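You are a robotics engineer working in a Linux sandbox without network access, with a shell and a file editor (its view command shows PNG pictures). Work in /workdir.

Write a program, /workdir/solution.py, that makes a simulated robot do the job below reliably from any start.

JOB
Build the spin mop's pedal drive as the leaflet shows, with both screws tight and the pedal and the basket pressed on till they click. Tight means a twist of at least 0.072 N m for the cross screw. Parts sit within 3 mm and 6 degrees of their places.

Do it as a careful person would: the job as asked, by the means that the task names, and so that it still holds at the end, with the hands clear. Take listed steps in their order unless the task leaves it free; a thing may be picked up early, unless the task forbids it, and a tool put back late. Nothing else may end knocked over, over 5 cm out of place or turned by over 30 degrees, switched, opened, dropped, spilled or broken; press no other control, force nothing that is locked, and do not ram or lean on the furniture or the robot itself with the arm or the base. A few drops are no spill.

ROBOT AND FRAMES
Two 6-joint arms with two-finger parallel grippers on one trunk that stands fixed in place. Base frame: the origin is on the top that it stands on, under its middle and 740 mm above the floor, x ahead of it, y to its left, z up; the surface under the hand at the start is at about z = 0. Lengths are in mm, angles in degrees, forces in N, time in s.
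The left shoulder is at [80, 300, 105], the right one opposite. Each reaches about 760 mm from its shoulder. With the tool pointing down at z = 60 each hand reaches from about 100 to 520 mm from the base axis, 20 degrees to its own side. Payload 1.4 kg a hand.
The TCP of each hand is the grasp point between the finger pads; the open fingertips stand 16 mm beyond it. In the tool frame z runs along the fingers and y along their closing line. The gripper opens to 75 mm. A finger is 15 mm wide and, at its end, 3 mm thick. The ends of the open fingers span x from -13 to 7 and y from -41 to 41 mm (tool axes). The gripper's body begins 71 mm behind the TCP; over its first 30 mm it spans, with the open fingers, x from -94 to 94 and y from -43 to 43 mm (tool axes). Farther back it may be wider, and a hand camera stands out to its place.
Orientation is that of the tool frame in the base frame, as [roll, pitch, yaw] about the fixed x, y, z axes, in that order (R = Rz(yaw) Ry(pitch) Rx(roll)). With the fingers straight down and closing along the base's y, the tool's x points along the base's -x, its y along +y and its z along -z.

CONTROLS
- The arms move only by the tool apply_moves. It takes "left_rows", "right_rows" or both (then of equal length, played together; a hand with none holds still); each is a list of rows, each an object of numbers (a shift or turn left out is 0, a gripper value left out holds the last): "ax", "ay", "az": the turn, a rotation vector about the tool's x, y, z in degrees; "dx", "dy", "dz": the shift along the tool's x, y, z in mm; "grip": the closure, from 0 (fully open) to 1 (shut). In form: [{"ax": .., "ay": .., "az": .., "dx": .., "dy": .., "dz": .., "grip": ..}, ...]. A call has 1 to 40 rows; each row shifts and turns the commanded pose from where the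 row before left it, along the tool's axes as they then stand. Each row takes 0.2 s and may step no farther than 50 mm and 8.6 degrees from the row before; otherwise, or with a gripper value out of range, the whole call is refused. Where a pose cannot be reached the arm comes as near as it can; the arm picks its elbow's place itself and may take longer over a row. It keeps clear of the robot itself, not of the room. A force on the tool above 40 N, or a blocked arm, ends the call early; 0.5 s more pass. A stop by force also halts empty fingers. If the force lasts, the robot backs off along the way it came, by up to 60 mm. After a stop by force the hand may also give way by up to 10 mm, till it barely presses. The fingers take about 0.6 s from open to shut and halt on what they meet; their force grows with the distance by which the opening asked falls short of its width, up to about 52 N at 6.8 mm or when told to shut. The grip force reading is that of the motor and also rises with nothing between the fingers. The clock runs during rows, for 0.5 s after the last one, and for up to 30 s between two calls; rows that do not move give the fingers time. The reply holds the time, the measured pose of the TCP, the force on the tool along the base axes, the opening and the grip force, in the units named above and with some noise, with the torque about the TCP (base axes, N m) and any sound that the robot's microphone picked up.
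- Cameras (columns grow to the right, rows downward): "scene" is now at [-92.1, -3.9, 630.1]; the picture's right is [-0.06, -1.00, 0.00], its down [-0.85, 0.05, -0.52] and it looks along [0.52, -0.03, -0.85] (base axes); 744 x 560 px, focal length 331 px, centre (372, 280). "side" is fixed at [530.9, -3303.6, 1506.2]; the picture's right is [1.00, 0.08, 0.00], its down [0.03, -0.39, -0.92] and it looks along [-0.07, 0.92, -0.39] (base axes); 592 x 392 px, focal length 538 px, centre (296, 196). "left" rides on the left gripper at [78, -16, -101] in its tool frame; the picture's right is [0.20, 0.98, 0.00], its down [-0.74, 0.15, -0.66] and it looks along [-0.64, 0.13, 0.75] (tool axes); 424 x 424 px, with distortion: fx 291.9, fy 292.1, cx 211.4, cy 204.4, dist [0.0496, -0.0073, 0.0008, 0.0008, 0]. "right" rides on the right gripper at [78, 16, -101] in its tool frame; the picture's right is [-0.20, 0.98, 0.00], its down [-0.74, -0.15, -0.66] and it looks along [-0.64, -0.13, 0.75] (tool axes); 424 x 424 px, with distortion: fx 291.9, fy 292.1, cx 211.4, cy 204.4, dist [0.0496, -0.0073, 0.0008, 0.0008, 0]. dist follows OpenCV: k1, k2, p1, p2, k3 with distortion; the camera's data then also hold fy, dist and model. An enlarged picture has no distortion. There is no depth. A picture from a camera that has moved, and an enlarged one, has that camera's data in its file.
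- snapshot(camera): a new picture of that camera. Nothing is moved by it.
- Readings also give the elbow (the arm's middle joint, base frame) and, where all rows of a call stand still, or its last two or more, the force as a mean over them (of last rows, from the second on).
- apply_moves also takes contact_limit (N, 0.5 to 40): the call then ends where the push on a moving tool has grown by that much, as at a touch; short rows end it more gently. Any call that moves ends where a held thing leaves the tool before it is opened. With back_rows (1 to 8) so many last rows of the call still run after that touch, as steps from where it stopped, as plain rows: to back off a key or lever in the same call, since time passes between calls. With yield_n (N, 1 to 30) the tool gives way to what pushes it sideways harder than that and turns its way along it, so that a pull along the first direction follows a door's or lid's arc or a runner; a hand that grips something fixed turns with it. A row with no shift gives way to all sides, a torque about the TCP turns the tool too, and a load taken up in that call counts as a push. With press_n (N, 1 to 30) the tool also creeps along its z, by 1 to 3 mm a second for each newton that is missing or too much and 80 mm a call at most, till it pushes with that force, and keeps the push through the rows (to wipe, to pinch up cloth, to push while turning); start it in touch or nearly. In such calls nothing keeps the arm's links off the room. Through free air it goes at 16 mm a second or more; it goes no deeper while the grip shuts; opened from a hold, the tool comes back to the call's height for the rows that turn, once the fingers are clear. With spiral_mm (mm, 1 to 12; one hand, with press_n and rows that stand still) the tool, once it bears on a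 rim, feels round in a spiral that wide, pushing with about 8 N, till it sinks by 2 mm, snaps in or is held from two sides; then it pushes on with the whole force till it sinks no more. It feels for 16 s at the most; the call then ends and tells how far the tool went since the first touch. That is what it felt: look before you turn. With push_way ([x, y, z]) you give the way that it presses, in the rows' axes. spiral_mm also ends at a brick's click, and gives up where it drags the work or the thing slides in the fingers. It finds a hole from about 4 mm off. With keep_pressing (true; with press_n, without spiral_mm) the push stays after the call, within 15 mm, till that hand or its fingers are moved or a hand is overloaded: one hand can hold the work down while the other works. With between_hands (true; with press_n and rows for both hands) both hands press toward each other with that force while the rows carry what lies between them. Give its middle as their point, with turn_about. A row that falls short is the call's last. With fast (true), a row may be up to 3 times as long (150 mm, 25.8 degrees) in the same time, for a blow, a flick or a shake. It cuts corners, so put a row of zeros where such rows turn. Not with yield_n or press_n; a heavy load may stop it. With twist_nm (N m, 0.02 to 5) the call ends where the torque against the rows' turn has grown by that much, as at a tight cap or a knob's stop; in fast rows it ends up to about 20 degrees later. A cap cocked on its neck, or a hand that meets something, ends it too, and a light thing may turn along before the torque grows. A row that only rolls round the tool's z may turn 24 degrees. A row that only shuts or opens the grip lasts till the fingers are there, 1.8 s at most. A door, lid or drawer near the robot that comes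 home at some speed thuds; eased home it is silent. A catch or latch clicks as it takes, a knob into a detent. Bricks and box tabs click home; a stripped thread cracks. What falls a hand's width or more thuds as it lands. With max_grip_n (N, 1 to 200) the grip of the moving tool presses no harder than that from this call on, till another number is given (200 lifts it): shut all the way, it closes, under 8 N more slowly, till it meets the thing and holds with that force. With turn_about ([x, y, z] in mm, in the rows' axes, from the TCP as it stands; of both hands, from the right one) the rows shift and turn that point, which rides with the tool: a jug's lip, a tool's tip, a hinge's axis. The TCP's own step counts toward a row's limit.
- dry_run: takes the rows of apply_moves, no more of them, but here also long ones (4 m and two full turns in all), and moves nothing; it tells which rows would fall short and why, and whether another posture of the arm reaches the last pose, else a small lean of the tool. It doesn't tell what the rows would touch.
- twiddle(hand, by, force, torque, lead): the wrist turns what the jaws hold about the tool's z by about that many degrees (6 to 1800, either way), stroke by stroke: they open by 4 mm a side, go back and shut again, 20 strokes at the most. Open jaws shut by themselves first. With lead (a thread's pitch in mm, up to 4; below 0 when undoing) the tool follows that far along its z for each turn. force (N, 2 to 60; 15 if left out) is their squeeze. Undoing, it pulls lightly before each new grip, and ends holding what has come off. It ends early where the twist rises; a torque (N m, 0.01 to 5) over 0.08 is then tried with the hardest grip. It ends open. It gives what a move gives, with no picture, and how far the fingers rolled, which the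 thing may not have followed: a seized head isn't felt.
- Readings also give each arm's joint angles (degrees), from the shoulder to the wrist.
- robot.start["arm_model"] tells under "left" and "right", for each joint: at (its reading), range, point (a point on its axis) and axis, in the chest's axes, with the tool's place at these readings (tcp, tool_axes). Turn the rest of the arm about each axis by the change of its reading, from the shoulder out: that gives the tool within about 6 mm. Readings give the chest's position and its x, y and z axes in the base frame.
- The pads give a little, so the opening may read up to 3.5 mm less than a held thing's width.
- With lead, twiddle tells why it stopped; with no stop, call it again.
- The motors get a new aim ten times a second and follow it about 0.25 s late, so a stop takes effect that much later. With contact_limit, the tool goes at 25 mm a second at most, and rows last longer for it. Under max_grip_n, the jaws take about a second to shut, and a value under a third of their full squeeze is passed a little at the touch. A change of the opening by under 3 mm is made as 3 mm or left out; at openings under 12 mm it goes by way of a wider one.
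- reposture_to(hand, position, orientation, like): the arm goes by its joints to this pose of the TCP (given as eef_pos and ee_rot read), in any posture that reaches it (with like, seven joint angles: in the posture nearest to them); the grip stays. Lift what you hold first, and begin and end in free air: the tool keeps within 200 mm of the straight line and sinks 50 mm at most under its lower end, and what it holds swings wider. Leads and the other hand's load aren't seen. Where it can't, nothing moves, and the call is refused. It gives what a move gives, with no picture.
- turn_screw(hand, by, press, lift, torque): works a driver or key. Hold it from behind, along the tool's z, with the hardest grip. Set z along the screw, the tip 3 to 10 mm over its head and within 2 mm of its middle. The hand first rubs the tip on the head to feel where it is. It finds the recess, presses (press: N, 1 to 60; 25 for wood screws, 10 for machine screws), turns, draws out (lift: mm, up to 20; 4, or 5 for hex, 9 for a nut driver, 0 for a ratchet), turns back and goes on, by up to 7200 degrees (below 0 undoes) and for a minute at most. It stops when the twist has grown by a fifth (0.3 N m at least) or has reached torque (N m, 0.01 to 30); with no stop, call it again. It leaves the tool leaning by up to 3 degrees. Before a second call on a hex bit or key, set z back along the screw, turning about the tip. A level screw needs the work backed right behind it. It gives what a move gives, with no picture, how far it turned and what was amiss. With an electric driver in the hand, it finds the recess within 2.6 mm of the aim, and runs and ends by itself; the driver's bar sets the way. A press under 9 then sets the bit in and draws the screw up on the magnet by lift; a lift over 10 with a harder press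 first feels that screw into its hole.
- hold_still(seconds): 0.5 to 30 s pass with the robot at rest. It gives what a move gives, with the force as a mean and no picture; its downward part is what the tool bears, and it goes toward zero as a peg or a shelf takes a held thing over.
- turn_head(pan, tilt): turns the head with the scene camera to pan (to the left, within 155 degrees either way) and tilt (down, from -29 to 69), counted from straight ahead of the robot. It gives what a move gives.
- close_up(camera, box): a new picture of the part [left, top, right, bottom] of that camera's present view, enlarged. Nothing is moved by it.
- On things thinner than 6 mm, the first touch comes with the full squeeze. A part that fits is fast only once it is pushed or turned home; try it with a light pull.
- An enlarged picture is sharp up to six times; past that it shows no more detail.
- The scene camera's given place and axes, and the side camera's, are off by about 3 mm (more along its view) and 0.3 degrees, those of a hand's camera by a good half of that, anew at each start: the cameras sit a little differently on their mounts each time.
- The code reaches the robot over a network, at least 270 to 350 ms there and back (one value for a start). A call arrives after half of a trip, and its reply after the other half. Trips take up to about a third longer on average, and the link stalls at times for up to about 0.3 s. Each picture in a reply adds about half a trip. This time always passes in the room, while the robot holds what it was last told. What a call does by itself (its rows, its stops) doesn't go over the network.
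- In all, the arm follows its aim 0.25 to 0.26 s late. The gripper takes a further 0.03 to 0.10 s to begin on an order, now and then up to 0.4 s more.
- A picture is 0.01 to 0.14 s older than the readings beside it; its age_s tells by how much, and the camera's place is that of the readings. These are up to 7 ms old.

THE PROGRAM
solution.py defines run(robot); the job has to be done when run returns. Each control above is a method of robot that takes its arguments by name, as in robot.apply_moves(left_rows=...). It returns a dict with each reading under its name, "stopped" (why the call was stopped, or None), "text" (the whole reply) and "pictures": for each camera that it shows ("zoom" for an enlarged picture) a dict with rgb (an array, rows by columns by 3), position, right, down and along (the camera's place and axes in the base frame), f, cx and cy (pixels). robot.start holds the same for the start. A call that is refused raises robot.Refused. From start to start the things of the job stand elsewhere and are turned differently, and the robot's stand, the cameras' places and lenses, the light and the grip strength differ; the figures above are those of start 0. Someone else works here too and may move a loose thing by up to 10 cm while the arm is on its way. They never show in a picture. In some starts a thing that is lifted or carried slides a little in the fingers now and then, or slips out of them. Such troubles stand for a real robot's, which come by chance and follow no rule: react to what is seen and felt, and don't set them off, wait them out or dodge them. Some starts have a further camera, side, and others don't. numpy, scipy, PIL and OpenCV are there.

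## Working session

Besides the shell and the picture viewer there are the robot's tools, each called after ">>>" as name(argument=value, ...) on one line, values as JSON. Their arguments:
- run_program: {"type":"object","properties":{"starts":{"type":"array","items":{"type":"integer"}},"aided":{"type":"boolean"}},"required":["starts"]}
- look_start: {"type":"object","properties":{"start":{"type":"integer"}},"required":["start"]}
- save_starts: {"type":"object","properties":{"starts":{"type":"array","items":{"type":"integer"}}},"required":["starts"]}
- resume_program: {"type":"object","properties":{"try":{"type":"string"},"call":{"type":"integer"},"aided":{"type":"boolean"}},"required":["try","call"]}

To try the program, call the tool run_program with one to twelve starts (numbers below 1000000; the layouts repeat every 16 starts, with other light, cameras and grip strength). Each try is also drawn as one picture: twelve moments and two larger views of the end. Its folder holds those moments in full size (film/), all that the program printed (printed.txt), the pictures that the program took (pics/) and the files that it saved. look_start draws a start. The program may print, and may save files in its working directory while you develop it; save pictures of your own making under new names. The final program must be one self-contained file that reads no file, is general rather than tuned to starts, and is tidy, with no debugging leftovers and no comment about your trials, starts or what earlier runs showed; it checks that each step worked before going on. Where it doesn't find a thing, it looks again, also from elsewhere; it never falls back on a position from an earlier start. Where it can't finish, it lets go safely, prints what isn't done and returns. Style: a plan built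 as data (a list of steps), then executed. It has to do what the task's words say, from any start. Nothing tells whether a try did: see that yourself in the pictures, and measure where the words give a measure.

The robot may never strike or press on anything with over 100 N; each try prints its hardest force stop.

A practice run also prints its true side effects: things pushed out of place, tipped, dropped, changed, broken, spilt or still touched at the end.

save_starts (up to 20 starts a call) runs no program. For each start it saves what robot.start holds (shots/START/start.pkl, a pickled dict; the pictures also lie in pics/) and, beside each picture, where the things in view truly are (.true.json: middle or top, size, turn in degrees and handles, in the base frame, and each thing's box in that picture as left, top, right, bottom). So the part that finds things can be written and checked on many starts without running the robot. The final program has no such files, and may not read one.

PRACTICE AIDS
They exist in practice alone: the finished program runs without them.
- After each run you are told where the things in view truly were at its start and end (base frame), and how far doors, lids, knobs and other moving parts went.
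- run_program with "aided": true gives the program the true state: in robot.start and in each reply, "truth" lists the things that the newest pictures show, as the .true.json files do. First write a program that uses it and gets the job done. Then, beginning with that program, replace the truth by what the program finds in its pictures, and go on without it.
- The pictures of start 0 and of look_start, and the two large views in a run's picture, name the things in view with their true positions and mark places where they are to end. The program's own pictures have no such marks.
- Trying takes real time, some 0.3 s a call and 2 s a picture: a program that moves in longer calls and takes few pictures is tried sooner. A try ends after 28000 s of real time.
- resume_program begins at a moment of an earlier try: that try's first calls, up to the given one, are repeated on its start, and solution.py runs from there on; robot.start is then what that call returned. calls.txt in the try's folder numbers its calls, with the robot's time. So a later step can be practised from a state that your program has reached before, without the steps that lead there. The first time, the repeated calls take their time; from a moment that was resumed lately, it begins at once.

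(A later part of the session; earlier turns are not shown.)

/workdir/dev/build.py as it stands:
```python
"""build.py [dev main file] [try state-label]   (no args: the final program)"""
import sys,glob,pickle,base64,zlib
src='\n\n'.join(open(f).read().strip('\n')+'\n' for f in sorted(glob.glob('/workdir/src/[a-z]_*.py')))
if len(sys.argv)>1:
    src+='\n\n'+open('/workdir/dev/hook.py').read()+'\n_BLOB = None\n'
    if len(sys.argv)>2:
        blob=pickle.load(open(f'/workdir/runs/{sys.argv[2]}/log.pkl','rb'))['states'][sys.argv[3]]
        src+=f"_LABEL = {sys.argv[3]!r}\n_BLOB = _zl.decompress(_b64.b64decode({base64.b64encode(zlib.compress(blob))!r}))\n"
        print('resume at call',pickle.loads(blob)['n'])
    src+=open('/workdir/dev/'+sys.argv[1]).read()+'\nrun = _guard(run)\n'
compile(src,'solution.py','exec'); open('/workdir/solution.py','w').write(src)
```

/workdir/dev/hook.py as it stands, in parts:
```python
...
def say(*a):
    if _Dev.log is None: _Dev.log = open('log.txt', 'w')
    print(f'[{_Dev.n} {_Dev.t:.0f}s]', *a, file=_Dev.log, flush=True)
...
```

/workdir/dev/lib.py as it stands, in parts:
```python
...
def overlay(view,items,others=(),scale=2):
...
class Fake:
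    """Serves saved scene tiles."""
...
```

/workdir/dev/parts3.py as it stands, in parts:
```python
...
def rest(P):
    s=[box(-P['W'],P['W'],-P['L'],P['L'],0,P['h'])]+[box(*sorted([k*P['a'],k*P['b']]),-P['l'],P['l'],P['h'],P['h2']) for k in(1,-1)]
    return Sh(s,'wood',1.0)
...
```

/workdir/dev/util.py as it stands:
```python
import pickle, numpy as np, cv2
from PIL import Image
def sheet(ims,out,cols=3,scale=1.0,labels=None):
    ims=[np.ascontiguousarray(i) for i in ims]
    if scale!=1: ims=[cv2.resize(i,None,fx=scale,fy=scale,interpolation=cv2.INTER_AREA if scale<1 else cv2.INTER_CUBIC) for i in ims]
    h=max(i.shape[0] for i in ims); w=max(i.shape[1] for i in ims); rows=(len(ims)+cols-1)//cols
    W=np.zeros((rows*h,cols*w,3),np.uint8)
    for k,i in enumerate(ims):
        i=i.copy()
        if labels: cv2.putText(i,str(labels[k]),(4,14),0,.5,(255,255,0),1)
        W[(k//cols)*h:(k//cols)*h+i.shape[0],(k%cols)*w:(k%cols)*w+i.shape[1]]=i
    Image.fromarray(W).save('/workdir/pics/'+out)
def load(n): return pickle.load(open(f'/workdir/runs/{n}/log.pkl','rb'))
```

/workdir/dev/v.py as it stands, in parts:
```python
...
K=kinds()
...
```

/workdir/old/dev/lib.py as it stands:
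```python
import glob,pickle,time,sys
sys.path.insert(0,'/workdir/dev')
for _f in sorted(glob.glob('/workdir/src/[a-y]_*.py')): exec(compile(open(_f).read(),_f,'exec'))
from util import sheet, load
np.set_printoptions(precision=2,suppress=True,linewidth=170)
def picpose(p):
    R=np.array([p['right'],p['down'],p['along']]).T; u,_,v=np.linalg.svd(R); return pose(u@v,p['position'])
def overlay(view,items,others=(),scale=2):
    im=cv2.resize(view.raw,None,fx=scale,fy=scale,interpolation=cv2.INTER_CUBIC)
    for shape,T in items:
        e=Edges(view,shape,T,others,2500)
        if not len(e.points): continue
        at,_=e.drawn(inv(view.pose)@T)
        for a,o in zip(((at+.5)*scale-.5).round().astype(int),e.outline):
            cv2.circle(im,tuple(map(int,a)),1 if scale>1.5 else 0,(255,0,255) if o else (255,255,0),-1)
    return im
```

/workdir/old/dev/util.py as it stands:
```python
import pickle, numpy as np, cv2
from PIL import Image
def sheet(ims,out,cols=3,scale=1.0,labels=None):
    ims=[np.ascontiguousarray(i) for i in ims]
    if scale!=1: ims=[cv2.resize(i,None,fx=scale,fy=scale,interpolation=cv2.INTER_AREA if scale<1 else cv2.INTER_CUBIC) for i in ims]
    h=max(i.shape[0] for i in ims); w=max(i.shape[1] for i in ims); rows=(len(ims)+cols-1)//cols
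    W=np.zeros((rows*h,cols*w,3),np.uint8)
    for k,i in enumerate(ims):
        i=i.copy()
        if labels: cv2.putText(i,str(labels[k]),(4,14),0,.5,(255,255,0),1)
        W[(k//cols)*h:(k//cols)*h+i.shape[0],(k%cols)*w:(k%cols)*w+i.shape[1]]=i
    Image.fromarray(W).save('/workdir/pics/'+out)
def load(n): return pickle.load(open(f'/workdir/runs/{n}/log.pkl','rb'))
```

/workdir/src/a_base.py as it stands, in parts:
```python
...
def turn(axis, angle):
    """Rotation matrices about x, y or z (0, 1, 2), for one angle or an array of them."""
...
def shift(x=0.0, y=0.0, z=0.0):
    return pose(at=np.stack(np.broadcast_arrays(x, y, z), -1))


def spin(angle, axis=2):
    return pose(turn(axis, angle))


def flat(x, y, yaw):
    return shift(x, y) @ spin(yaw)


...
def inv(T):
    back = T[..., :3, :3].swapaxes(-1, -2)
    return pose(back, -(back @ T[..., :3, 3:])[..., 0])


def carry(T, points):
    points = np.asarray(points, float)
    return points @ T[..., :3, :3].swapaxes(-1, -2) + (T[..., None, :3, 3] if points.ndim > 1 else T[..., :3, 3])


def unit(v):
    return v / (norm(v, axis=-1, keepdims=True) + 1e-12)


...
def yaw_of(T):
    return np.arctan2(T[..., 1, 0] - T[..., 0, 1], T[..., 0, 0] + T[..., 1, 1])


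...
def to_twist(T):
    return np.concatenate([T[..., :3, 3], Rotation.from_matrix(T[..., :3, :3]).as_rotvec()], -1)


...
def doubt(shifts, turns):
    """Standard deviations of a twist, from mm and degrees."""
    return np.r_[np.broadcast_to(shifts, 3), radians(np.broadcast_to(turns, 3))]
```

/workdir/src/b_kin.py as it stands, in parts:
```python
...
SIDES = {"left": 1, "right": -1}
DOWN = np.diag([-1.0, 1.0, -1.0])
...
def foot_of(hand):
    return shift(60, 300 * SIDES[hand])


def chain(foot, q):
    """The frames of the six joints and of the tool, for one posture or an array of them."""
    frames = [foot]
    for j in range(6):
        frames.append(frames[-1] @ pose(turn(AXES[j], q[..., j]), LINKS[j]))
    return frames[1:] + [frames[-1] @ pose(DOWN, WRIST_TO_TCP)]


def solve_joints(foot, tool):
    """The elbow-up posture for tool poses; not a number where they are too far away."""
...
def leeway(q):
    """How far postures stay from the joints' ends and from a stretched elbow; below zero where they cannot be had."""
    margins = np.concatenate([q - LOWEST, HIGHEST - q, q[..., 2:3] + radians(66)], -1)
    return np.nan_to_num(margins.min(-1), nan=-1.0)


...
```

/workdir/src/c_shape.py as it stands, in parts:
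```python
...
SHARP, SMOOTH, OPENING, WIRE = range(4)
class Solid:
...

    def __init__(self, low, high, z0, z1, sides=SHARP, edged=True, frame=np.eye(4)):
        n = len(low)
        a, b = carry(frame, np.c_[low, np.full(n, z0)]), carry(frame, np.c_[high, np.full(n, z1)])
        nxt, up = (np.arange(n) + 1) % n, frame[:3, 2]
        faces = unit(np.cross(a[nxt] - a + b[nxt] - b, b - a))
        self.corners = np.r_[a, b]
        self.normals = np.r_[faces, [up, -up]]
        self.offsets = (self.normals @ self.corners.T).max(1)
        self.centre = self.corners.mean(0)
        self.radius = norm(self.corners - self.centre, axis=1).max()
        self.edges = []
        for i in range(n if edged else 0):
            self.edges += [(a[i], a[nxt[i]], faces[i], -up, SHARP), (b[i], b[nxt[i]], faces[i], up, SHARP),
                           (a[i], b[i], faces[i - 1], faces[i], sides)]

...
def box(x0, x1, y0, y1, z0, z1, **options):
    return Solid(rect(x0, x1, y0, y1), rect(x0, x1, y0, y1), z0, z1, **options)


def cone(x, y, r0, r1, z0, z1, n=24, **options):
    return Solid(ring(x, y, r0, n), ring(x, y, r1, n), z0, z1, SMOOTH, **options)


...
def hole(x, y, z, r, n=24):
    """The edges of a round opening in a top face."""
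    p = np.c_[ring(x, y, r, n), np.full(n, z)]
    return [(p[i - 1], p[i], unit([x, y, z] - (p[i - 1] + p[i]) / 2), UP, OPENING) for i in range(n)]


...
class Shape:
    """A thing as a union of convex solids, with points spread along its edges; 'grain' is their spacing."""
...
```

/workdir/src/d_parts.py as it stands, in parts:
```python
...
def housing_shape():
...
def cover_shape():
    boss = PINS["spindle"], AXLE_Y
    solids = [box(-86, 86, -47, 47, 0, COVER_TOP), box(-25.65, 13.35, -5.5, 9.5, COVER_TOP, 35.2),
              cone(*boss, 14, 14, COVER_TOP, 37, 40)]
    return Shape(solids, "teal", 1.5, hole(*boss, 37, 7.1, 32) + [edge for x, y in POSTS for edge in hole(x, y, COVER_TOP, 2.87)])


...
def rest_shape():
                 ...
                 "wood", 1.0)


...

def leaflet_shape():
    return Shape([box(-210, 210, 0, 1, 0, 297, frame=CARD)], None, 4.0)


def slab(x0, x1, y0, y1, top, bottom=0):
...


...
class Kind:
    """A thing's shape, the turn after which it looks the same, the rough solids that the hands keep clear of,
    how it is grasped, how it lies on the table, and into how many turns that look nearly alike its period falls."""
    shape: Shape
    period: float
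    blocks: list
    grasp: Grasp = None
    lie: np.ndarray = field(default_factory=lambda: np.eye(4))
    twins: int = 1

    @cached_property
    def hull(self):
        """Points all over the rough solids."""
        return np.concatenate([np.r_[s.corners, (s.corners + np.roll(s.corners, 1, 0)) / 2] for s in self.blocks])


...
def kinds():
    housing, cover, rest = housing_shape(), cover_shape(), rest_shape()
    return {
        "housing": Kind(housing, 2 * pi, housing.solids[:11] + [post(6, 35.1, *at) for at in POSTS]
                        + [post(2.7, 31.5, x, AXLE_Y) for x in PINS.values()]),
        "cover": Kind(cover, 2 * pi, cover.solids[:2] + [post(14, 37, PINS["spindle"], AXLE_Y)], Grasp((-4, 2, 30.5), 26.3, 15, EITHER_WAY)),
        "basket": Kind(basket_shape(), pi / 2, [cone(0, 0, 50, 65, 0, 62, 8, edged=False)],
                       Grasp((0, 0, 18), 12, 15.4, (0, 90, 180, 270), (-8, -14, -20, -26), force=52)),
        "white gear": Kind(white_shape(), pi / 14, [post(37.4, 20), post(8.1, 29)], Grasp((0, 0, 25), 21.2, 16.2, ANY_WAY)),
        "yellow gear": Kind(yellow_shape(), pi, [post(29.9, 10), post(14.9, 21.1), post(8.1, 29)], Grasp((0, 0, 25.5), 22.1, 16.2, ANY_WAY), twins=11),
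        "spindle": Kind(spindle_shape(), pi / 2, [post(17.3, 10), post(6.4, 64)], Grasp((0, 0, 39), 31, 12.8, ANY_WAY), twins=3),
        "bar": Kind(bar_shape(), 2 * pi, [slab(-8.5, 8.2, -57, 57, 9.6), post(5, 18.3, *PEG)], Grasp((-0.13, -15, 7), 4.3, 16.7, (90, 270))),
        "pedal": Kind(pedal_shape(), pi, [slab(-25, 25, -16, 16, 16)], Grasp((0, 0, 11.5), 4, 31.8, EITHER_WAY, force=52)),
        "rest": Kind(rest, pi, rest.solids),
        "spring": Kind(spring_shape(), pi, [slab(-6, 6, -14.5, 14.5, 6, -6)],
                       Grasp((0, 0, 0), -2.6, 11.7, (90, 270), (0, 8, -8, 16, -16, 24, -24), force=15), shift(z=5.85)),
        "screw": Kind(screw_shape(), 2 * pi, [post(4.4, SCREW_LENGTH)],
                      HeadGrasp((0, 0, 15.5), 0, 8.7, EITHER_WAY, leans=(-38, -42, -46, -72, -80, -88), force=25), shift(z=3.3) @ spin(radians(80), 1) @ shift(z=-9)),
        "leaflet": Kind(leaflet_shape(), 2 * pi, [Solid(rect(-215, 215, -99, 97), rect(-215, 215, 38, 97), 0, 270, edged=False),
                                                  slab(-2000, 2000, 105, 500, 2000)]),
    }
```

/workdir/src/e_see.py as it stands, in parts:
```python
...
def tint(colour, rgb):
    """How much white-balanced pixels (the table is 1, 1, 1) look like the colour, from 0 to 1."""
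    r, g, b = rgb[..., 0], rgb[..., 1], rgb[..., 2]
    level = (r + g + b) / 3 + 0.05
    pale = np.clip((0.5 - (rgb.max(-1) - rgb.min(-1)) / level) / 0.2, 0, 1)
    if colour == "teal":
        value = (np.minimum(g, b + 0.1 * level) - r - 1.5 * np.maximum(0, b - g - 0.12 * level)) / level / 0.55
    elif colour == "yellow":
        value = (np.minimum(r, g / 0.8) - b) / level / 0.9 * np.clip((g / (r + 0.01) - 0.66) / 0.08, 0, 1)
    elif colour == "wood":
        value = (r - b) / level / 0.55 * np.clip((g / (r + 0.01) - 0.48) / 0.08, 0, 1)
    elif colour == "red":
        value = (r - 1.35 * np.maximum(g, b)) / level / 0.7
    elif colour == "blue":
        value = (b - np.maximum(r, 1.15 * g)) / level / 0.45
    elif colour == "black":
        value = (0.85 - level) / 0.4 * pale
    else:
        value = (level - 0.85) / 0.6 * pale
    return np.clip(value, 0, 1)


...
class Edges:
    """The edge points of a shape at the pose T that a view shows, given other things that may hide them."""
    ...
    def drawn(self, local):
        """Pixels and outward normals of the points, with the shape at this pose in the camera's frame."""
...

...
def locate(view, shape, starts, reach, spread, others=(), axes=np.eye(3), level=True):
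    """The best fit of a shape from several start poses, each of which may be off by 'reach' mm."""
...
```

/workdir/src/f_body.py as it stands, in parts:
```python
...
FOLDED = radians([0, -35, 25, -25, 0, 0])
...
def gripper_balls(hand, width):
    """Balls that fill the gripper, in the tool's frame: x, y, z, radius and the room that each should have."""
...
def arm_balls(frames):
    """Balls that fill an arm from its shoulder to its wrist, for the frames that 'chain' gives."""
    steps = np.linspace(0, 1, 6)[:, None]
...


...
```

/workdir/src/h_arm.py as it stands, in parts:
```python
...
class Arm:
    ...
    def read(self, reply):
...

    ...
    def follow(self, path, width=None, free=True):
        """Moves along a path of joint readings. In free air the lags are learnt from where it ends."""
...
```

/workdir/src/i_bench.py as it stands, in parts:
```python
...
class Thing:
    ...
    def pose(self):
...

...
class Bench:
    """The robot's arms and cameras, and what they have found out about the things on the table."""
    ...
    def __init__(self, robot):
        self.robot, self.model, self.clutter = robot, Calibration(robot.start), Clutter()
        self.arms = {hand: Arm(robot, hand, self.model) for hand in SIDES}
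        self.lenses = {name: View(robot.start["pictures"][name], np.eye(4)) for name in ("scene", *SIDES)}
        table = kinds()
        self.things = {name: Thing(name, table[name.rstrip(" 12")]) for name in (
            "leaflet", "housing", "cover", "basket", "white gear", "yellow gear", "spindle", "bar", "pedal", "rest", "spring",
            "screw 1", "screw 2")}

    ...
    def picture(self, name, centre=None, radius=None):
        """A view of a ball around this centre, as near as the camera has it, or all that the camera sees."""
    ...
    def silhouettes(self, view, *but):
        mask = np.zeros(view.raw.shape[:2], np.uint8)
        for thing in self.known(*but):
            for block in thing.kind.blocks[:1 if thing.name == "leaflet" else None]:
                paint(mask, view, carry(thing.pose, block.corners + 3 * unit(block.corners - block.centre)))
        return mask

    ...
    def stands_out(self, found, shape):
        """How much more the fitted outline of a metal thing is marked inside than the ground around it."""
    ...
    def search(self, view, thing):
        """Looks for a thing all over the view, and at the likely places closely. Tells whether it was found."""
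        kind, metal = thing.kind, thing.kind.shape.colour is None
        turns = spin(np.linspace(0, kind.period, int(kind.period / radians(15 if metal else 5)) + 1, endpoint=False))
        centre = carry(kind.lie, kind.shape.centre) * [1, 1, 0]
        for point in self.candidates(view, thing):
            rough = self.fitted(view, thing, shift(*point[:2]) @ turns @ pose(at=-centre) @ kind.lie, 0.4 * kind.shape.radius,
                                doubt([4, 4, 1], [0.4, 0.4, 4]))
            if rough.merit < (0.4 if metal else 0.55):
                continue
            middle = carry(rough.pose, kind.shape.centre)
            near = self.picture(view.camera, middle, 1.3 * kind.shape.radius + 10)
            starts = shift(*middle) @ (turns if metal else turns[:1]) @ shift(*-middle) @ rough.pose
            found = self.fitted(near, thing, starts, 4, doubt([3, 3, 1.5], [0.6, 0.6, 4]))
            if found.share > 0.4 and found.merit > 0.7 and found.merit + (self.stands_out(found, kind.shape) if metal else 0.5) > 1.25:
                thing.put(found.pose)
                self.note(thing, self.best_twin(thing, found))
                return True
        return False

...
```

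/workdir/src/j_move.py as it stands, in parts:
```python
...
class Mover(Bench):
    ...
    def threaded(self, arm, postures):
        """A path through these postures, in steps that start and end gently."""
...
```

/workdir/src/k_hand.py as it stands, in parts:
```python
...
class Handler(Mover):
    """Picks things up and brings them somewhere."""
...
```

View /workdir/pics/a.png

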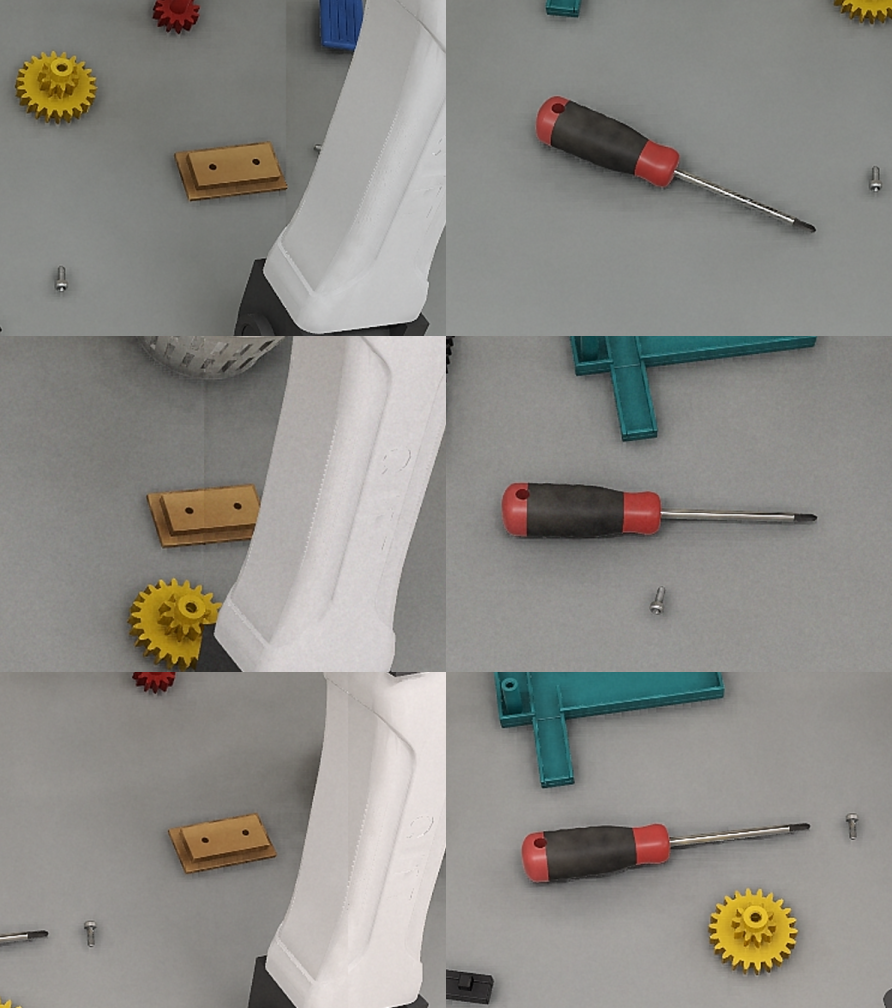

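```bash
cd /workdir; python - <<'EOF'
import re
p='src/d_parts.py'; s=open(p).read()
s=s.replace('''def leaflet_shape():''','''def block_shape():
    return Shape([box(-36, 36, -20, 20, 0, 3), box(-28, 28, -13, 13, 3, 11)], "wood", 1.2, hole(-14, 0, 11, 2.8) + hole(14, 0, 11, 2.8))


def driver_shape():
    profile = [(-102, 9), (-98, 14), (-86, 16.3), (-50, 16.7), (-24, 13), (-4, 13), (0, 9), (0.1, 3.1), (94, 3.1), (102, 1)]
    lying = shift(z=15.4) @ spin(pi / 2, 1)
    return Shape([cone(0, 0, r0, r1, z0, z1, 16, frame=lying) for (z0, r0), (z1, r1) in zip(profile, profile[1:])], "handle", 1.5)


def leaflet_shape():''')
s=s.replace('''        "rest": Kind(rest, pi, rest.solids),
''','''        "rest": Kind(rest, pi, rest.solids),
        "block": Kind(block, pi, block.solids),
        "screwdriver": Kind(driver_shape(), 2 * pi, [slab(-102, 0, -17, 17, 32), slab(0, 102, -4, 4, 20)]),
''').replace("housing, cover, rest = housing_shape(), cover_shape(), rest_shape()","housing, cover, rest, block = housing_shape(), cover_shape(), rest_shape(), block_shape()")
open(p,'w').write(s)
p='src/e_see.py'; s=open(p).read()
s=s.replace('''    else:
        value = (level - 0.85)''','''    elif colour == "handle":
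        value = tint("red", rgb) + tint("black", rgb)
    else:
        value = (level - 0.85)''')
open(p,'w').write(s)
EOF
cd dev; cat > t15.py <<'EOF'
from v import *
ims=[]
def blk(x,base=None): return Shape([box(-x[0],x[0],-x[1],x[1],0,x[2]), box(-x[3],x[3],-x[4],x[4],x[2],11)], "wood", 1.2, hole(-x[5], 0, 11, x[6]) + hole(x[5], 0, 11, x[6]))
for n in (16,18,21,22):
    R=Fake(n,1); b=Bench(R)
    for t in R.truth:
        if t['name'] in('screw block','cross screwdriver'):
            v=b.picture('scene',np.array(t['centre']),max(t['size'])/2+5); S=K['block' if 'block' in t['name'] else 'screwdriver'].shape
            T=flat(*t['centre'][:2],radians(t['yaw'])); f=locate(v,S,[T],8,doubt([3,3,1.5],[.6,.6,4])); print(n,t['name'],round(f.outline,2),round(f.edges,2),(f.pose-T)[:3,3])
            o=overlay(v,[(S,f.pose)],(),1)
            if n<22: ims.append(o[130:430,100:644] if S.radius>60 else cv2.resize(o[200:360,252:492],None,fx=1.87,fy=1.87))
sheet(ims,'a.png',2,1)
EOF
python t15.py
```

```text
16 screw block 0.98 0.88 [-0.19 -4.77  2.09]
16 cross screwdriver 0.38 0.4 [ 1.   -2.26 -0.12]
18 screw block 0.95 0.8 [-0.74  7.61 -4.64]
18 cross screwdriver 0.6 0.61 [-4.58  7.14 -1.01]
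21 screw block 0.96 0.85 [1.92 0.23 0.1 ]
21 cross screwdriver 0.46 0.49 [-2.86  4.02  0.26]
22 screw block 0.99 0.84 [ 2.2  -4.47  0.49]
22 cross screwdriver 0.69 0.67 [-0.23 -2.97 -2.93]
```

View /workdir/pics/a.png

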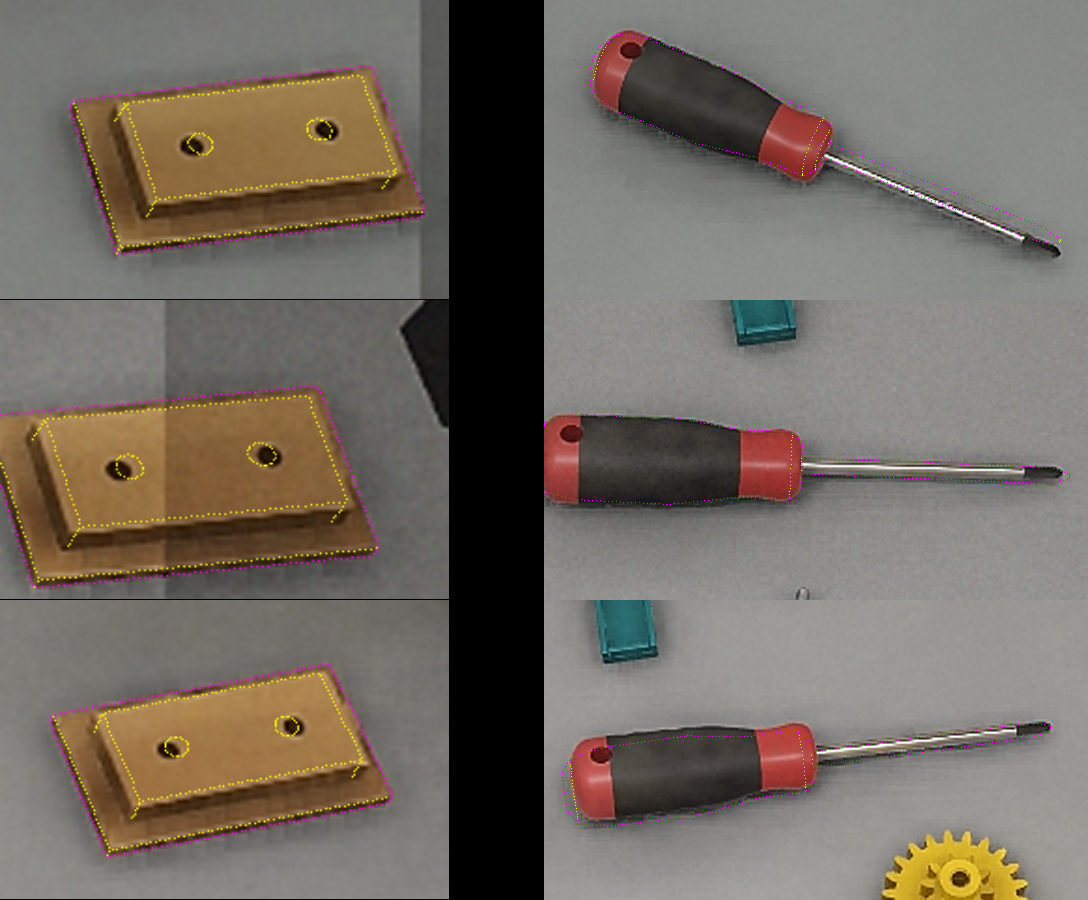

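```bash
cd /workdir/dev; cat > t15.py <<'EOF'
from v import *
ims=[]; zs=[-102,-99,-93,-75,-58,-44,-26,-16,-5,0]
def drv(x,base=None):
    lying = shift(z=15.4) @ spin(pi / 2, 1); z=np.array(zs,float); z[:3]+=x[10]
    return Shape([cone(0,0,x[k],x[k+1],z[k],z[k+1],16,frame=lying) for k in range(9)],'handle',1.5)
x=np.array([8,13,15.5,16.3,16.7,16.3,12.8,12.8,13,9,0])
for rep in range(4):
  S=drv(x); d=[[] for _ in zs]; ims=[]
  for n in range(16,24):
    R=Fake(n,1); b=Bench(R); t=[t for t in R.truth if t['name']=='cross screwdriver'][0]
    T=flat(*t['centre'][:2],radians(t['yaw'])); v=b.picture('scene',carry(T,S.centre),70)
    f=locate(v,S,[T@spin(a) for a in radians([-3,0,3])],8,doubt([3,3,.3],[.6,.6,4]))
    g=locate(v,S,[f.pose@shift(x=-102)@spin(pi)],8,doubt([3,3,.3],[.6,.6,4]))
    e=Edges(v,S,f.pose); L=inv(v.pose)@f.pose; found,nn,w=e.search(L,5); at,_=e.drawn(L); miss=((found-at)*nn).sum(1)*L[2,3]/v.f
    for p,m,ww,o in zip(e.points,miss,w,e.outline):
        if o and ww>.05: d[np.argmin(np.abs(np.array(zs)-p[0]))].append(m)
    if rep==3: print(n,round(f.outline,2),round(f.edges,2),round(g.merit,2),degrees(yaw_of(inv(T)@f.pose)).round(1)); ims.append(overlay(v,[(S,f.pose)],(),1)[150:410,140:604])
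  x[:10]+=[np.median(k) if k else 0 for k in d]; print(x.round(1))
sheet(ims[:4],'a.png',2,1)
EOF
python t15.py
```

```text
[ 7.8 13.4 16.1 16.5 16.6 16.4 12.9 12.7 13.2  8.4  0. ]
[ 7.5 13.6 16.4 16.6 16.6 16.4 12.9 12.6 13.4  7.9  0. ]
[ 7.2 13.6 16.6 16.7 16.7 16.5 13.  12.4 13.4  7.2  0. ]
16 0.74 0.68 0.5 -2.4
17 0.45 0.42 0.38 -2.5
18 0.68 0.67 0.43 -2.5
19 0.7 0.63 0.37 -2.4
20 0.83 0.74 0.39 -0.9
21 0.8 0.72 0.39 -2.5
22 0.83 0.73 0.42 -0.7
23 0.69 0.63 0.38 -2.4
[ 6.9 13.6 16.7 16.8 16.8 16.5 13.  12.4 13.6  6.7  0. ]
```

View /workdir/pics/a.png

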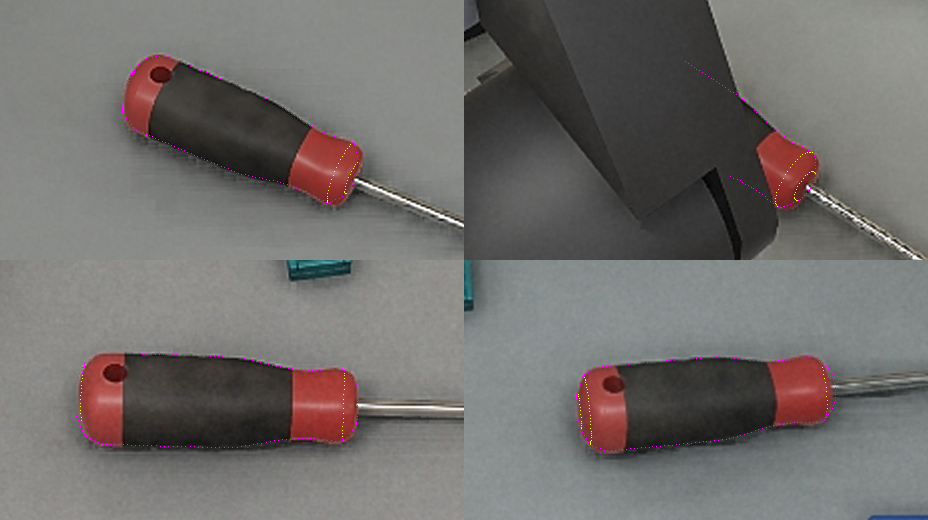

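```bash
cd /workdir; python - <<'EOF'
p='src/d_parts.py'; s=open(p).read()
a=s.index('def driver_shape'); b=s.index('def leaflet_shape')
s=s[:a]+'''def handle_shape():
    profile = [(-102, 7.2), (-99, 13.6), (-93, 16.6), (-44, 16.6), (-26, 13), (-16, 12.4), (-5, 13.5), (0, 7.2)]
    lying = spin(radians(2)) @ shift(z=15.4) @ spin(pi / 2, 1)
    return Shape([cone(0, 0, r0, r1, z0, z1, 16, rims=SMOOTH, frame=lying) for (z0, r0), (z1, r1) in zip(profile, profile[1:])],
                 "handle", 1.5)


'''.replace('spin(radians(2)) @ ','')+s[b:]
s=s.replace('Kind(driver_shape(), 2 * pi, [slab(-102, 0, -17, 17, 32), slab(0, 102, -4, 4, 20)])','Kind(handle_shape(), 2 * pi, [slab(-102, 0, -17, 17, 32), slab(0, 104, -7, 9, 20)], least=0.58)')
s=s.replace('hole(-14, 0, 11, 2.8) + hole(14, 0, 11, 2.8)','hole(-15, 0, 11, 2.6) + hole(15, 0, 11, 2.6)')
s=s.replace('''    twins: int = 1
''','''    twins: int = 1
    least: float = 0.72
''').replace('''how it is grasped, how it lies on the table, and into how many turns that look nearly alike its period falls."""''','''how it is grasped, how it lies on the table, into how many turns that look nearly alike its period falls,
    and the merit that a fit must have for it to count as found."""''')
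open(p,'w').write(s)
p='src/c_shape.py'; s=open(p).read()
s=s.replace('sides=SHARP, edged=True','sides=SHARP, rims=SHARP, edged=True').replace("-up, SHARP), (b[i], b[nxt[i]], faces[i], up, SHARP)","-up, rims), (b[i], b[nxt[i]], faces[i], up, rims)")
open(p,'w').write(s)
p='src/i_bench.py'; s=open(p).read()
s=s.replace('''"pedal", "rest", "spring",
            "screw 1"''','''"pedal", "screwdriver",
            "block", "rest", "spring", "screw 1"''')
s=s.replace("found.merit > 0.7 and found.merit + (self.stands_out(found, kind.shape) if metal else 0.5) > 1.25","found.merit > kind.least and (not metal or found.merit + self.stands_out(found, kind.shape) > 1.25)")
s=s.replace("if rough.merit < (0.4 if metal else 0.55):","if rough.merit < (0.4 if metal else kind.least - 0.17):")
s=s.replace('''block.corners + 3 * unit(block.corners - block.centre)))
        return mask''','''block.corners))
        return cv2.dilate(mask, np.ones((2 * int(view.f / 130) + 1,) * 2, np.uint8))''')
open(p,'w').write(s)
EOF
cat dev/t4.py; cat > dev/m4.py <<'EOF'
def run(robot):
    b=Handler(robot); out=[]; rng=np.random.default_rng(1)
    for arm in b.arms.values(): arm.follow(b.threaded(arm,[arm.q,FOLDED]))
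    for arm in b.arms.values():
        s=SIDES[arm.hand]
        for k in range(220):
            while True:
                p=[rng.uniform(-20,260),s*rng.uniform(-330,330),rng.uniform(15,110)]
                T=pose(turn(2,rng.uniform(-pi,pi))@turn(1,rng.uniform(0,.8))@turn(2,rng.uniform(-pi,pi))@DOWN,p); q=solve_joints(foot_of(arm.hand),T)
                if leeway(q)>.05: break
            up=q-radians([0,18,0,-6,0,0])
            if leeway(up)<.02: up=q
            path=np.r_[np.linspace(arm.aim,up,9)[1:],np.linspace(up,q,13)[1:]]
            poses=chain(foot_of(arm.hand),np.r_[[arm.aim],path])[-1]
            steps=to_twist(inv(poses[:-1])@poses[1:])*[1,1,1,180/pi,180/pi,180/pi]
            try: r=robot._r.dry_run(**{arm.hand+'_rows':[dict(zip(("dx","dy","dz","ax","ay","az"),x)) for x in steps.tolist()]})
            except robot.Refused as e: say('refused',e); continue
            out.append((arm.hand,path,r['text']))
            if k<4: say(r['text'])
    _pk.dump(out,open('dry.pkl','wb'))
EOF
python dev/build.py m4.py
```

```text
from lib import *
NAMES={'housing':'gear housing','cover':'gear cover','basket':'spin basket','spindle':'red spindle','bar':'toothed bar','rest':'spring rest','screw':'cross screw','spring':'return spring'}
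def terr(thing,truth):
    n=thing.name.rstrip(' 12'); c=[t for t in truth if t['name']==NAMES.get(n,n)]
    if thing.place is None: return 'MISSING'
    if not c: return '?'
    p=carry(thing.pose,[0,-29,0]) if n=='housing' else thing.middle if n!='leaflet' else thing.pose[:3,3]
    t=min(c,key=lambda t:norm(p[:2]-t['centre'][:2])); d=norm(p[:2]-t['centre'][:2])
    yaw=yaw_of(thing.pose@inv(thing.kind.lie))+(radians(15) if n=='spindle' else pi/28 if n=='white gear' else 0)
    return f"{d:.0f}/{degrees(wrap(yaw-radians(t['yaw']),pi/2 if n=='screw' else thing.kind.period)):.0f}"
if __name__=='__main__':
  ims=[]
  for n in map(int,sys.argv[1:]):
    R=Fake(n,0); B=Bench(R); t0=time.time(); log=[]
    orig=B.fitted
    def fitted(view,thing,*a,**k):
        f=orig(view,thing,*a,**k); log.append((thing.name,view.size[0]<800,f.merit,B.stands_out(f,thing.kind.shape) if 'screw' in thing.name and view.size[0]<800 else f.share)); return f
    B.fitted=fitted
    v=B.overview(); B.survey(v); R.use(1); [a.read(R.start) for a in B.arms.values()]; log+=[(t,0,-1,0) for t in B.things if B.things[t].place is None]; v=B.overview(); B.survey(v); print(n,round(time.time()-t0),'s')
    for t in B.things.values():
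        if t.name!='spring': print(' |',t.name[:6],terr(t,R.truth),' '.join(('z' if z else '')+f'{m:.2f}'+(f'({s:.2f})' if z else '') for nm,z,m,s in log if nm==t.name and (z or 'screw' not in nm)),end='')
    print()
    im=overlay(v,[(t.kind.shape,t.pose) for t in B.known()],scale=1); im[v.free==0]//=2
    for p in v.project(B.clutter.cells[B.clutter.taken][::3]).astype(int): cv2.circle(im,tuple(map(int,p)),0,(255,0,0))
    ims.append(im[60:1020])
  sheet(ims,'a.png',min(2,len(ims)),.55 if len(ims)>1 else 1)
```

>>> run_program(starts=[16], aided=true)

```text
start 16: the program ran to its end; ended at 151 s after 444 calls; force stops 0; side effects: none; picture: runs/015_start16/film.png
truly, at the start (base frame, mm): gear housing middle [406.0, -62.0, 18.0], turned -104.0 degrees; toothed bar middle [83.0, 128.0, 10.0], turned 140.0 degrees; return spring middle [401.0, 127.0, 12.0], turned 106.0 degrees; yellow gear middle [336.0, -227.0, 15.0], turned -73.0 degrees; red spindle middle [394.0, -335.0, 32.0], turned -108.0 degrees; white gear middle [275.0, 192.0, 15.0], turned 54.0 degrees; gear cover middle [410.0, 322.0, 19.0], turned 103.0 degrees; spin basket middle [543.0, -256.0, 31.0], turned 88.0 degrees; pedal middle [361.0, -454.0, 8.0], turned -17.0 degrees; screw block middle [249.0, -336.0, 6.0], turned -90.0 degrees; spring rest middle [401.0, 126.0, 5.0], turned -74.0 degrees; leaflet middle [615.0, 150.0, 133.0], turned -90.0 degrees; cross screwdriver middle [200.0, -60.0, 15.0], turned -121.0 degrees
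truly, at the end (base frame, mm): gear housing middle [406.0, -62.0, 18.0], turned -104.0 degrees; toothed bar middle [83.0, 128.0, 10.0], turned 140.0 degrees; return spring middle [401.0, 127.0, 12.0], turned 106.0 degrees; yellow gear middle [336.0, -227.0, 15.0], turned -73.0 degrees; red spindle middle [394.0, -335.0, 32.0], turned -108.0 degrees; white gear middle [275.0, 192.0, 15.0], turned 54.0 degrees; gear cover middle [410.0, 322.0, 19.0], turned 103.0 degrees; spin basket middle [543.0, -256.0, 31.0], turned 88.0 degrees; pedal middle [361.0, -454.0, 8.0], turned -17.0 degrees; screw block middle [249.0, -336.0, 6.0], turned -90.0 degrees; spring rest middle [401.0, 126.0, 5.0], turned -74.0 degrees; cross screwdriver middle [200.0, -60.0, 15.0], turned -121.0 degrees; leaflet middle [615.0, 150.0, 133.0], turned -90.0 degrees
```

```bash
cd /workdir/dev; cut -c1-420 ../runs/015_start16/log.txt | grep -v "reply dry" | head -8; cat > t16.py <<'EOF'
from lib import *
import re,collections
D=pickle.load(open('/workdir/runs/015_start16/dry.pkl','rb'))
print(collections.Counter(m for h,p,t in D for m in set(re.findall(r'row \d+: ([^;)]*)',t))))
print([t for h,p,t in D if 'body' in t][0])
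EOF
python t16.py | cut -c1-700
```

```text
[4 7s] left hand would fall short: row 5, 6, 7, 8, 9, 10, 11, 12, 13, 14, 15, 16, 17, 18, 19, 20 (row 5: the arm would meet the robot's body; short by 27.0 mm and 16.0 degrees; no clear posture reaches the last pose from here)
[4 7s] every row is in reach
[4 7s] left hand would fall short: row 8 (row 8: the arm would meet the robot's body; short by 14.0 mm and 3.0 degrees; no clear posture reaches the last pose from here)
[4 7s] left hand would fall short: row 15, 16, 17, 18, 19, 20 (row 15: the arm would meet the other arm; short by 4.0 mm and 0.0 degrees; no clear posture reaches the last pose from here)
[4 7s] right hand would fall short: row 4, 5, 6, 7, 8, 9, 10, 11, 12, 13, 14, 15, 16, 17, 18, 19, 20 (row 4: the arm would meet the robot's body; short by 23.0 mm and 6.0 degrees; no clear posture reaches the last pose from here)
[4 7s] every row is in reach
[4 7s] every row is in reach
[4 7s] every row is in reach
Counter({"the arm would meet the robot's body": 187, 'the arm would meet the other arm': 20})
left hand would fall short: row 5, 6, 7, 8, 9, 10, 11, 12, 13, 14, 15, 16, 17, 18, 19, 20 (row 5: the arm would meet the robot's body; short by 27.0 mm and 16.0 degrees; no clear posture reaches the last pose from here)
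```

```bash
cd /workdir/dev; cat > t16.py <<'EOF'
from lib import *
import re,collections
D=pickle.load(open('/workdir/runs/015_start16/dry.pkl','rb'))
rows=[]
for h,p,t in D:
    m=re.search(r'short: row ([\d, ]+) \(row \d+: ([^;]*)',t); first=int(m[1].split(',')[0]) if m else 21
    for k,q in enumerate(p[:first]): rows.append((h,q,0 if k<first-1 else 1 if 'body' in m[2] else 2))
def balls(h,q):
    F=chain(foot_of(h),q); c,r=arm_balls(F); g=gripper_balls(h,75)
    return np.r_[c[2:],carry(F[-1],g[:,:3])],np.r_[r[2:],g[:,3]]
B=[balls(h,q) for h,q,_ in rows]; C=np.array([b[0] for b in B]); R=B[0][1]; lab=np.array([r[2] for r in rows]); print(np.bincount(lab))
def score(d):
    ths=np.linspace(-20,200,221); err=[(((d<t)&(lab==0)).sum()+3*((d>=t)&(lab==1)).sum(),t) for t in ths]; return min(err)
for x0 in (-80,-60,-40,-20,0,20):
  for sl in (0,.08,.16,.25):
    d=(np.hypot(C[...,0]-x0+sl*C[...,2],C[...,1])-R).min(1); print((x0,sl),score(d),end='; ')
  print()
dd=np.hypot(C[...,0],C[...,1])-R; d=dd.min(1); k=dd.argmin(1)
for i in np.flatnonzero(lab==1)[np.argsort(-d[lab==1])][:14]: print(rows[i][0],round(d[i]),k[i],C[i,k[i]].round(),degrees(rows[i][1]).round(),chain(foot_of(rows[i][0]),rows[i][1])[-1][:3,3].round())
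print('ok'); 
for i in np.flatnonzero(lab==0)[np.argsort(d[lab==0])][:60:6]: print(rows[i][0],round(d[i]),k[i],C[i,k[i]].round())
for i in np.flatnonzero(lab==2):
    o='left' if rows[i][0]=='right' else 'right'; c,r=balls(o,FOLDED); c=np.r_[c,[foot_of(o)[:3,3]+[0,0,z] for z in (0,50,105)]]; r=np.r_[r,48,48,50]; e=norm(C[i][:,None]-c,axis=2)-R[:,None]-r; print(round(e.min()),np.unravel_index(e.argmin(),e.shape)[0],end=' | ')
EOF
python t16.py | cut -c1-300
```

```text
[6314  187   20]
(-80, 0) (np.int64(518), np.float64(29.0)); (-80, 0.08) (np.int64(513), np.float64(45.0)); (-80, 0.16) (np.int64(507), np.float64(66.0)); (-80, 0.25) (np.int64(533), np.float64(84.0)); 
(-60, 0) (np.int64(524), np.float64(13.0)); (-60, 0.08) (np.int64(504), np.float64(28.0)); (-60, 0.16) (np.int64(497), np.float64(48.0)); (-60, 0.25) (np.int64(508), np.float64(75.0)); 
(-40, 0) (np.int64(506), np.float64(19.0)); (-40, 0.08) (np.int64(511), np.float64(5.0)); (-40, 0.16) (np.int64(491), np.float64(31.0)); (-40, 0.25) (np.int64(488), np.float64(57.0)); 
(-20, 0) (np.int64(521), np.float64(8.0)); (-20, 0.08) (np.int64(494), np.float64(18.0)); (-20, 0.16) (np.int64(490), np.float64(29.0)); (-20, 0.25) (np.int64(478), np.float64(40.0)); 
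(0, 0) (np.int64(536), np.float64(-18.0)); (0, 0.08) (np.int64(498), np.float64(7.0)); (0, 0.16) (np.int64(478), np.float64(12.0)); (0, 0.25) (np.int64(464), np.float64(24.0)); 
(20, 0) (np.int64(542), np.float64(-19.0)); (20, 0.08) (np.int64(551), np.float64(-17.0)); (20, 0.16) (np.int64(491), np.float64(9.0)); (20, 0.25) (np.int64(455), np.float64(13.0)); 
left 269 0 [  7. 305. 181.] [ -5. -44.  46. -20.  -2. -16.] [178. 295. 103.]
left 268 98 [ 60. 282. 182.] [ -7. -44.  45. -17.   1.   1.] [163. 289. 106.]
right 259 9 [  67. -298.  357.] [ 16. -61.  45. -27.   0.  13.] [ 199. -270.  154.]
right 259 78 [ 161. -216.  155.] [ 19. -40.  43. -23.  -0.   3.] [ 190. -257.  112.]
right 256 0 [ -13. -292.  154.] [ -6. -62.  49. -14.  11.  40.] [ 154. -304.  114.]
left 256 77 [189. 188. 184.] [-11. -54.  53. -44. -24. -23.] [234. 212. 132.]
right 252 9 [ 112. -276.  331.] [ 24. -52.  51. -31. -19.  22.] [ 217. -305.  117.]
right 251 78 [ 156. -210.  157.] [ 23. -45.  45. -25.  -1.   3.] [ 192. -248.  115.]
left 250 10 [139. 257. 363.] [-28. -56.  44. -17.  16.   6.] [170. 288. 135.]
left 248 79 [151. 210. 147.] [-20. -43.  47. -25.  -4.  -6.] [184. 246. 101.]
left 248 80 [136. 227. 182.] [ -11.  -19.   47.   -6.  -25. -103.] [150. 250.  64.]
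left 243 92 [127. 226. 191.] [-32. -62.  51. -30.  12.  12.] [191. 247. 127.]
left 242 98 [176. 194. 197.] [  7. -61.  55. -16.   1.  94.] [184. 273.  96.]
right 242 3 [-119. -272.  275.] [ -9. -50.  45. -15.  11.  29.] [ 162. -304.  116.]
ok
right -45 9 [ -0.   1. 352.]
right -31 8 [  1.  -7. 330.]
right -27 8 [  1. -11. 410.]
left -22 7 [ -8.  -8. 334.]
left -20 8 [-10. -15. 361.]
left -19 6 [ 13.  -8. 329.]
left -18 9 [ 28.  -5. 345.]
left -17 6 [-16.  -5. 348.]
left -16 98 [ -1.  -4. 221.]
right -14 6 [-20.  -4. 331.]
-7 74 | -4 16 | 29 78 | -10 11 | 33 78 | -25 11 | 5 11 | -7 12 | 17 11 | 0 83 | 8 76 | -10 11 | -8 10 | 0 11 | -3 80 | 0 16 | 3 59 | 3 48 | -2 32 | -18 83 | 
```

```bash
cd /workdir/dev; cat > t17.py <<'EOF'
exec(open('t16.py').read().split('for x0')[0])
Q=np.array([r[1] for r in rows]); E=degrees(Q[:,2]); 
for lo in range(20,86,3): m=(E>=lo)&(E<lo+3); print(lo,(lab[m]==0).sum(),(lab[m]==1).sum(),end=' | ')
print()
dm=(np.hypot(C[...,0]+.2*C[...,2],C[...,1])-R); k=dm.argmin(1); dm=dm.min(1)
m=(lab==1)&(E<42)
for i in np.flatnonzero(m)[np.argsort(dm[m])]: print(rows[i][0][0],round(dm[i]),k[i],C[i,k[i]].round().astype(int),degrees(Q[i]).round().astype(int),chain(foot_of(rows[i][0]),Q[i])[-1][:3,3].round().astype(int))
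EOF
python t17.py | cut -c1-330 | awk 'NR<3 || NR%2==0'
```

```text
[6314  187   20]
20 366 2 | 23 451 7 | 26 489 5 | 29 427 2 | 32 425 2 | 35 367 3 | 38 330 7 | 41 376 16 | 44 248 29 | 47 154 23 | 50 196 18 | 53 62 11 | 56 71 7 | 59 54 1 | 62 27 1 | 65 13 1 | 68 0 0 | 71 0 0 | 74 0 0 | 77 0 0 | 80 0 0 | 83 0 0 | 
l -24 9 [-46 -12 321] [-109   13   10  -32   37  -98] [ 71 -88 143]
r -18 11 [-38 -17 275] [109  -4  19  -9 -13  45] [ 60 -92 137]
r -11 11 [-33   8 315] [107  -8  24 -44 -17  25] [ 33  16 140]
l -7 98 [-34   6 225] [-89  13   0 -31 -10  40] [ 13 -75 137]
r -7 6 [-89  -5 312] [117  41 -19  -7 -38  17] [ 2 62 87]
r -5 78 [-44  -5 211] [ 93  -4  15 -38  19  -5] [-15  15 154]
l -3 80 [-36   3 245] [-100   13   -8   -5    1  -66] [ 50 -13 161]
l -1 88 [-38   7 264] [-102   -1    4  -23    2   15] [ -8   6 173]
l 3 98 [-49  22 212] [-92   1  10 -30  11  58] [ 41 -36 142]
r 5 83 [-40  22 225] [101   9   1 -27  -2  75] [ 39  76 152]
l 7 10 [-16  40 218] [-106   -4   41  -14    8  102] [  1 168  39]
r 7 75 [-20 -14 158] [117 -16  38 -41 -12  35] [  6 -62  90]
l 8 6 [-23   4 326] [-106   35  -11  -46   19 -112] [  10 -223   81]
l 9 17 [-27  -3 186] [-96  -7   7 -11   0  76] [ -9  35 192]
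r 10 98 [-25  21 231] [ 84   6   7 -42   8 -56] [ 42  94 148]
l 11 98 [-14   4 227] [-85  -7  16 -35  13  69] [ 89 -32 160]
r 12 11 [-33 -46 305] [110 -13  22 -11 -28  10] [  79 -105  165]
l 14 10 [-17  39 285] [-106  -10   33  -12   -3  -14] [ 24 170  97]
r 15 80 [-12 -14 202] [ 95  -2  19 -12  13  79] [ 42 -70 109]
l 16 80 [-16  32 127] [-96   8  26 -15  -8  -5] [ 25 128  67]
r 17 98 [-10 -16 219] [ 97   7  -5 -20 -40 -48] [100  47 200]
r 18 80 [-13  17 221] [ 96   1  12 -18   1  96] [ 68   5 132]
l 18 79 [-15 -18 186] [-89   7   7 -36 -25 -21] [  9 -53 134]
l 19 75 [-15 -15 206] [-92  -4  15 -31  -8 -11] [ 36   8 140]
r 21 11 [ 11 -20 244] [100 -12  38 -38  -9  24] [ 64 -72  72]
l 23 6 [ -6   0 314] [-102   35   -6  -31   31 -103] [  86 -147   59]
l 24 98 [-13 -27 237] [-94   6  -3 -54  -3  14] [   8 -154  228]
l 26 82 [-39  40 268] [-115  -27   37  -50   15  -17] [ -7  33 157]
r 27 10 [  7 -45 227] [102  -7  41  -6  15 113] [  29 -177   55]
r 28 74 [ -6 -25 179] [ 82  -3  26 -26  31  13] [ 16 -68 106]
r 28 82 [  2 -12 210] [ 95  -4  19 -27  -1  60] [ 78 -16 122]
l 32 98 [-11 -38 236] [-81  28  -9  -8 -23  54] [ 18 -43 110]
r 34 74 [ 11 -14 157] [ 88  -3  22 -27   5  14] [ 66 -50 101]
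r 36 73 [  1  37 109] [ 80  28   5 -29  42 -83] [-18  85  87]
l 40 98 [-48 -59 188] [-89  19  -2  -8   5  93] [ 36 -23  98]
r 41 80 [ -3 -41 222] [ 98 -26  40 -48 -11 111] [ 92   6 164]
l 44 80 [ 24 -21 167] [-90  16   5 -19   7 -65] [120 -17  93]
l 56 17 [49  0 42] [-67  36   4 -18 -39 -21] [87  2 25]
l 86 8 [ 62 -27 296] [-90  23   8 -74  -2 -16] [  68 -197   71]
r 106 9 [-135 -126  248] [138   4  38 -14 -12  34] [  10 -175   61]
l 160 75 [ 64 143 149] [-66 -26  41  -9  -5   0] [ 81 215 104]
l 256 3 [ 34 292 365] [ 16 -10  41 -12 -15 -18] [162 297  78]
```

```bash
cd /workdir/dev; cat > t17.py <<'EOF'
exec(open('t16.py').read().split('for x0')[0])
Q=np.array([r[1] for r in rows]); G=degrees(Q)
dm=(np.hypot(C[...,0]+.2*C[...,2],C[...,1])-R).min(1)
def dbase(y):
    d=np.maximum(np.abs(C[:,7:]-[60,y,0])-[42,104,6],0); a=(norm(d,axis=2)-R[7:]).min(1)
    d=np.maximum(np.c_['-1',norm(C[:,7:,:2]-[60,y],axis=2)[...,None]-48,C[:,7:,2:]-110],0); return a,(norm(d,axis=2)-R[7:]).min(1)
dp=np.minimum(dbase(300)[0],dbase(-300)[0]); dc=np.minimum(dbase(300)[1],dbase(-300)[1])
for c in (0,.1,.2,.3,.4,.5):
    f=G[:,2]+c*G[:,3]; m=(dm>60)&(dc>60)&(dp>30); t=np.sort(f[m&(lab==1)])[[0,2,5]]; print(c,t.round(1),((f>t[0])&m&(lab==0)).sum())
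f=G[:,2]+.3*G[:,3]
for i in np.flatnonzero((lab==1)&(dm>50)&(f<35)): print(rows[i][0][0],round(dm[i]),round(dp[i]),round(dc[i]),round(f[i]),G[i].round().astype(int),chain(foot_of(rows[i][0]),Q[i])[-1][:3,3].round().astype(int))
EOF
python t17.py | cut -c1-330
```

```text
[6314  187   20]Traceback (most recent call last):
  File "/workdir/dev/t17.py", line 9, in <module>
    f=G[:,2]+c*G[:,3]; m=(dm>60)&(dc>60)&(dp>30); t=np.sort(f[m&(lab==1)])[[0,2,5]]; print(c,t.round(1),((f>t[0])&m&(lab==0)).sum())
                                                    ~~~~~~~~~~~~~~~~~~~~~~^^^^^^^^^
IndexError: index 0 is out of bounds for axis 0 with size 0
```

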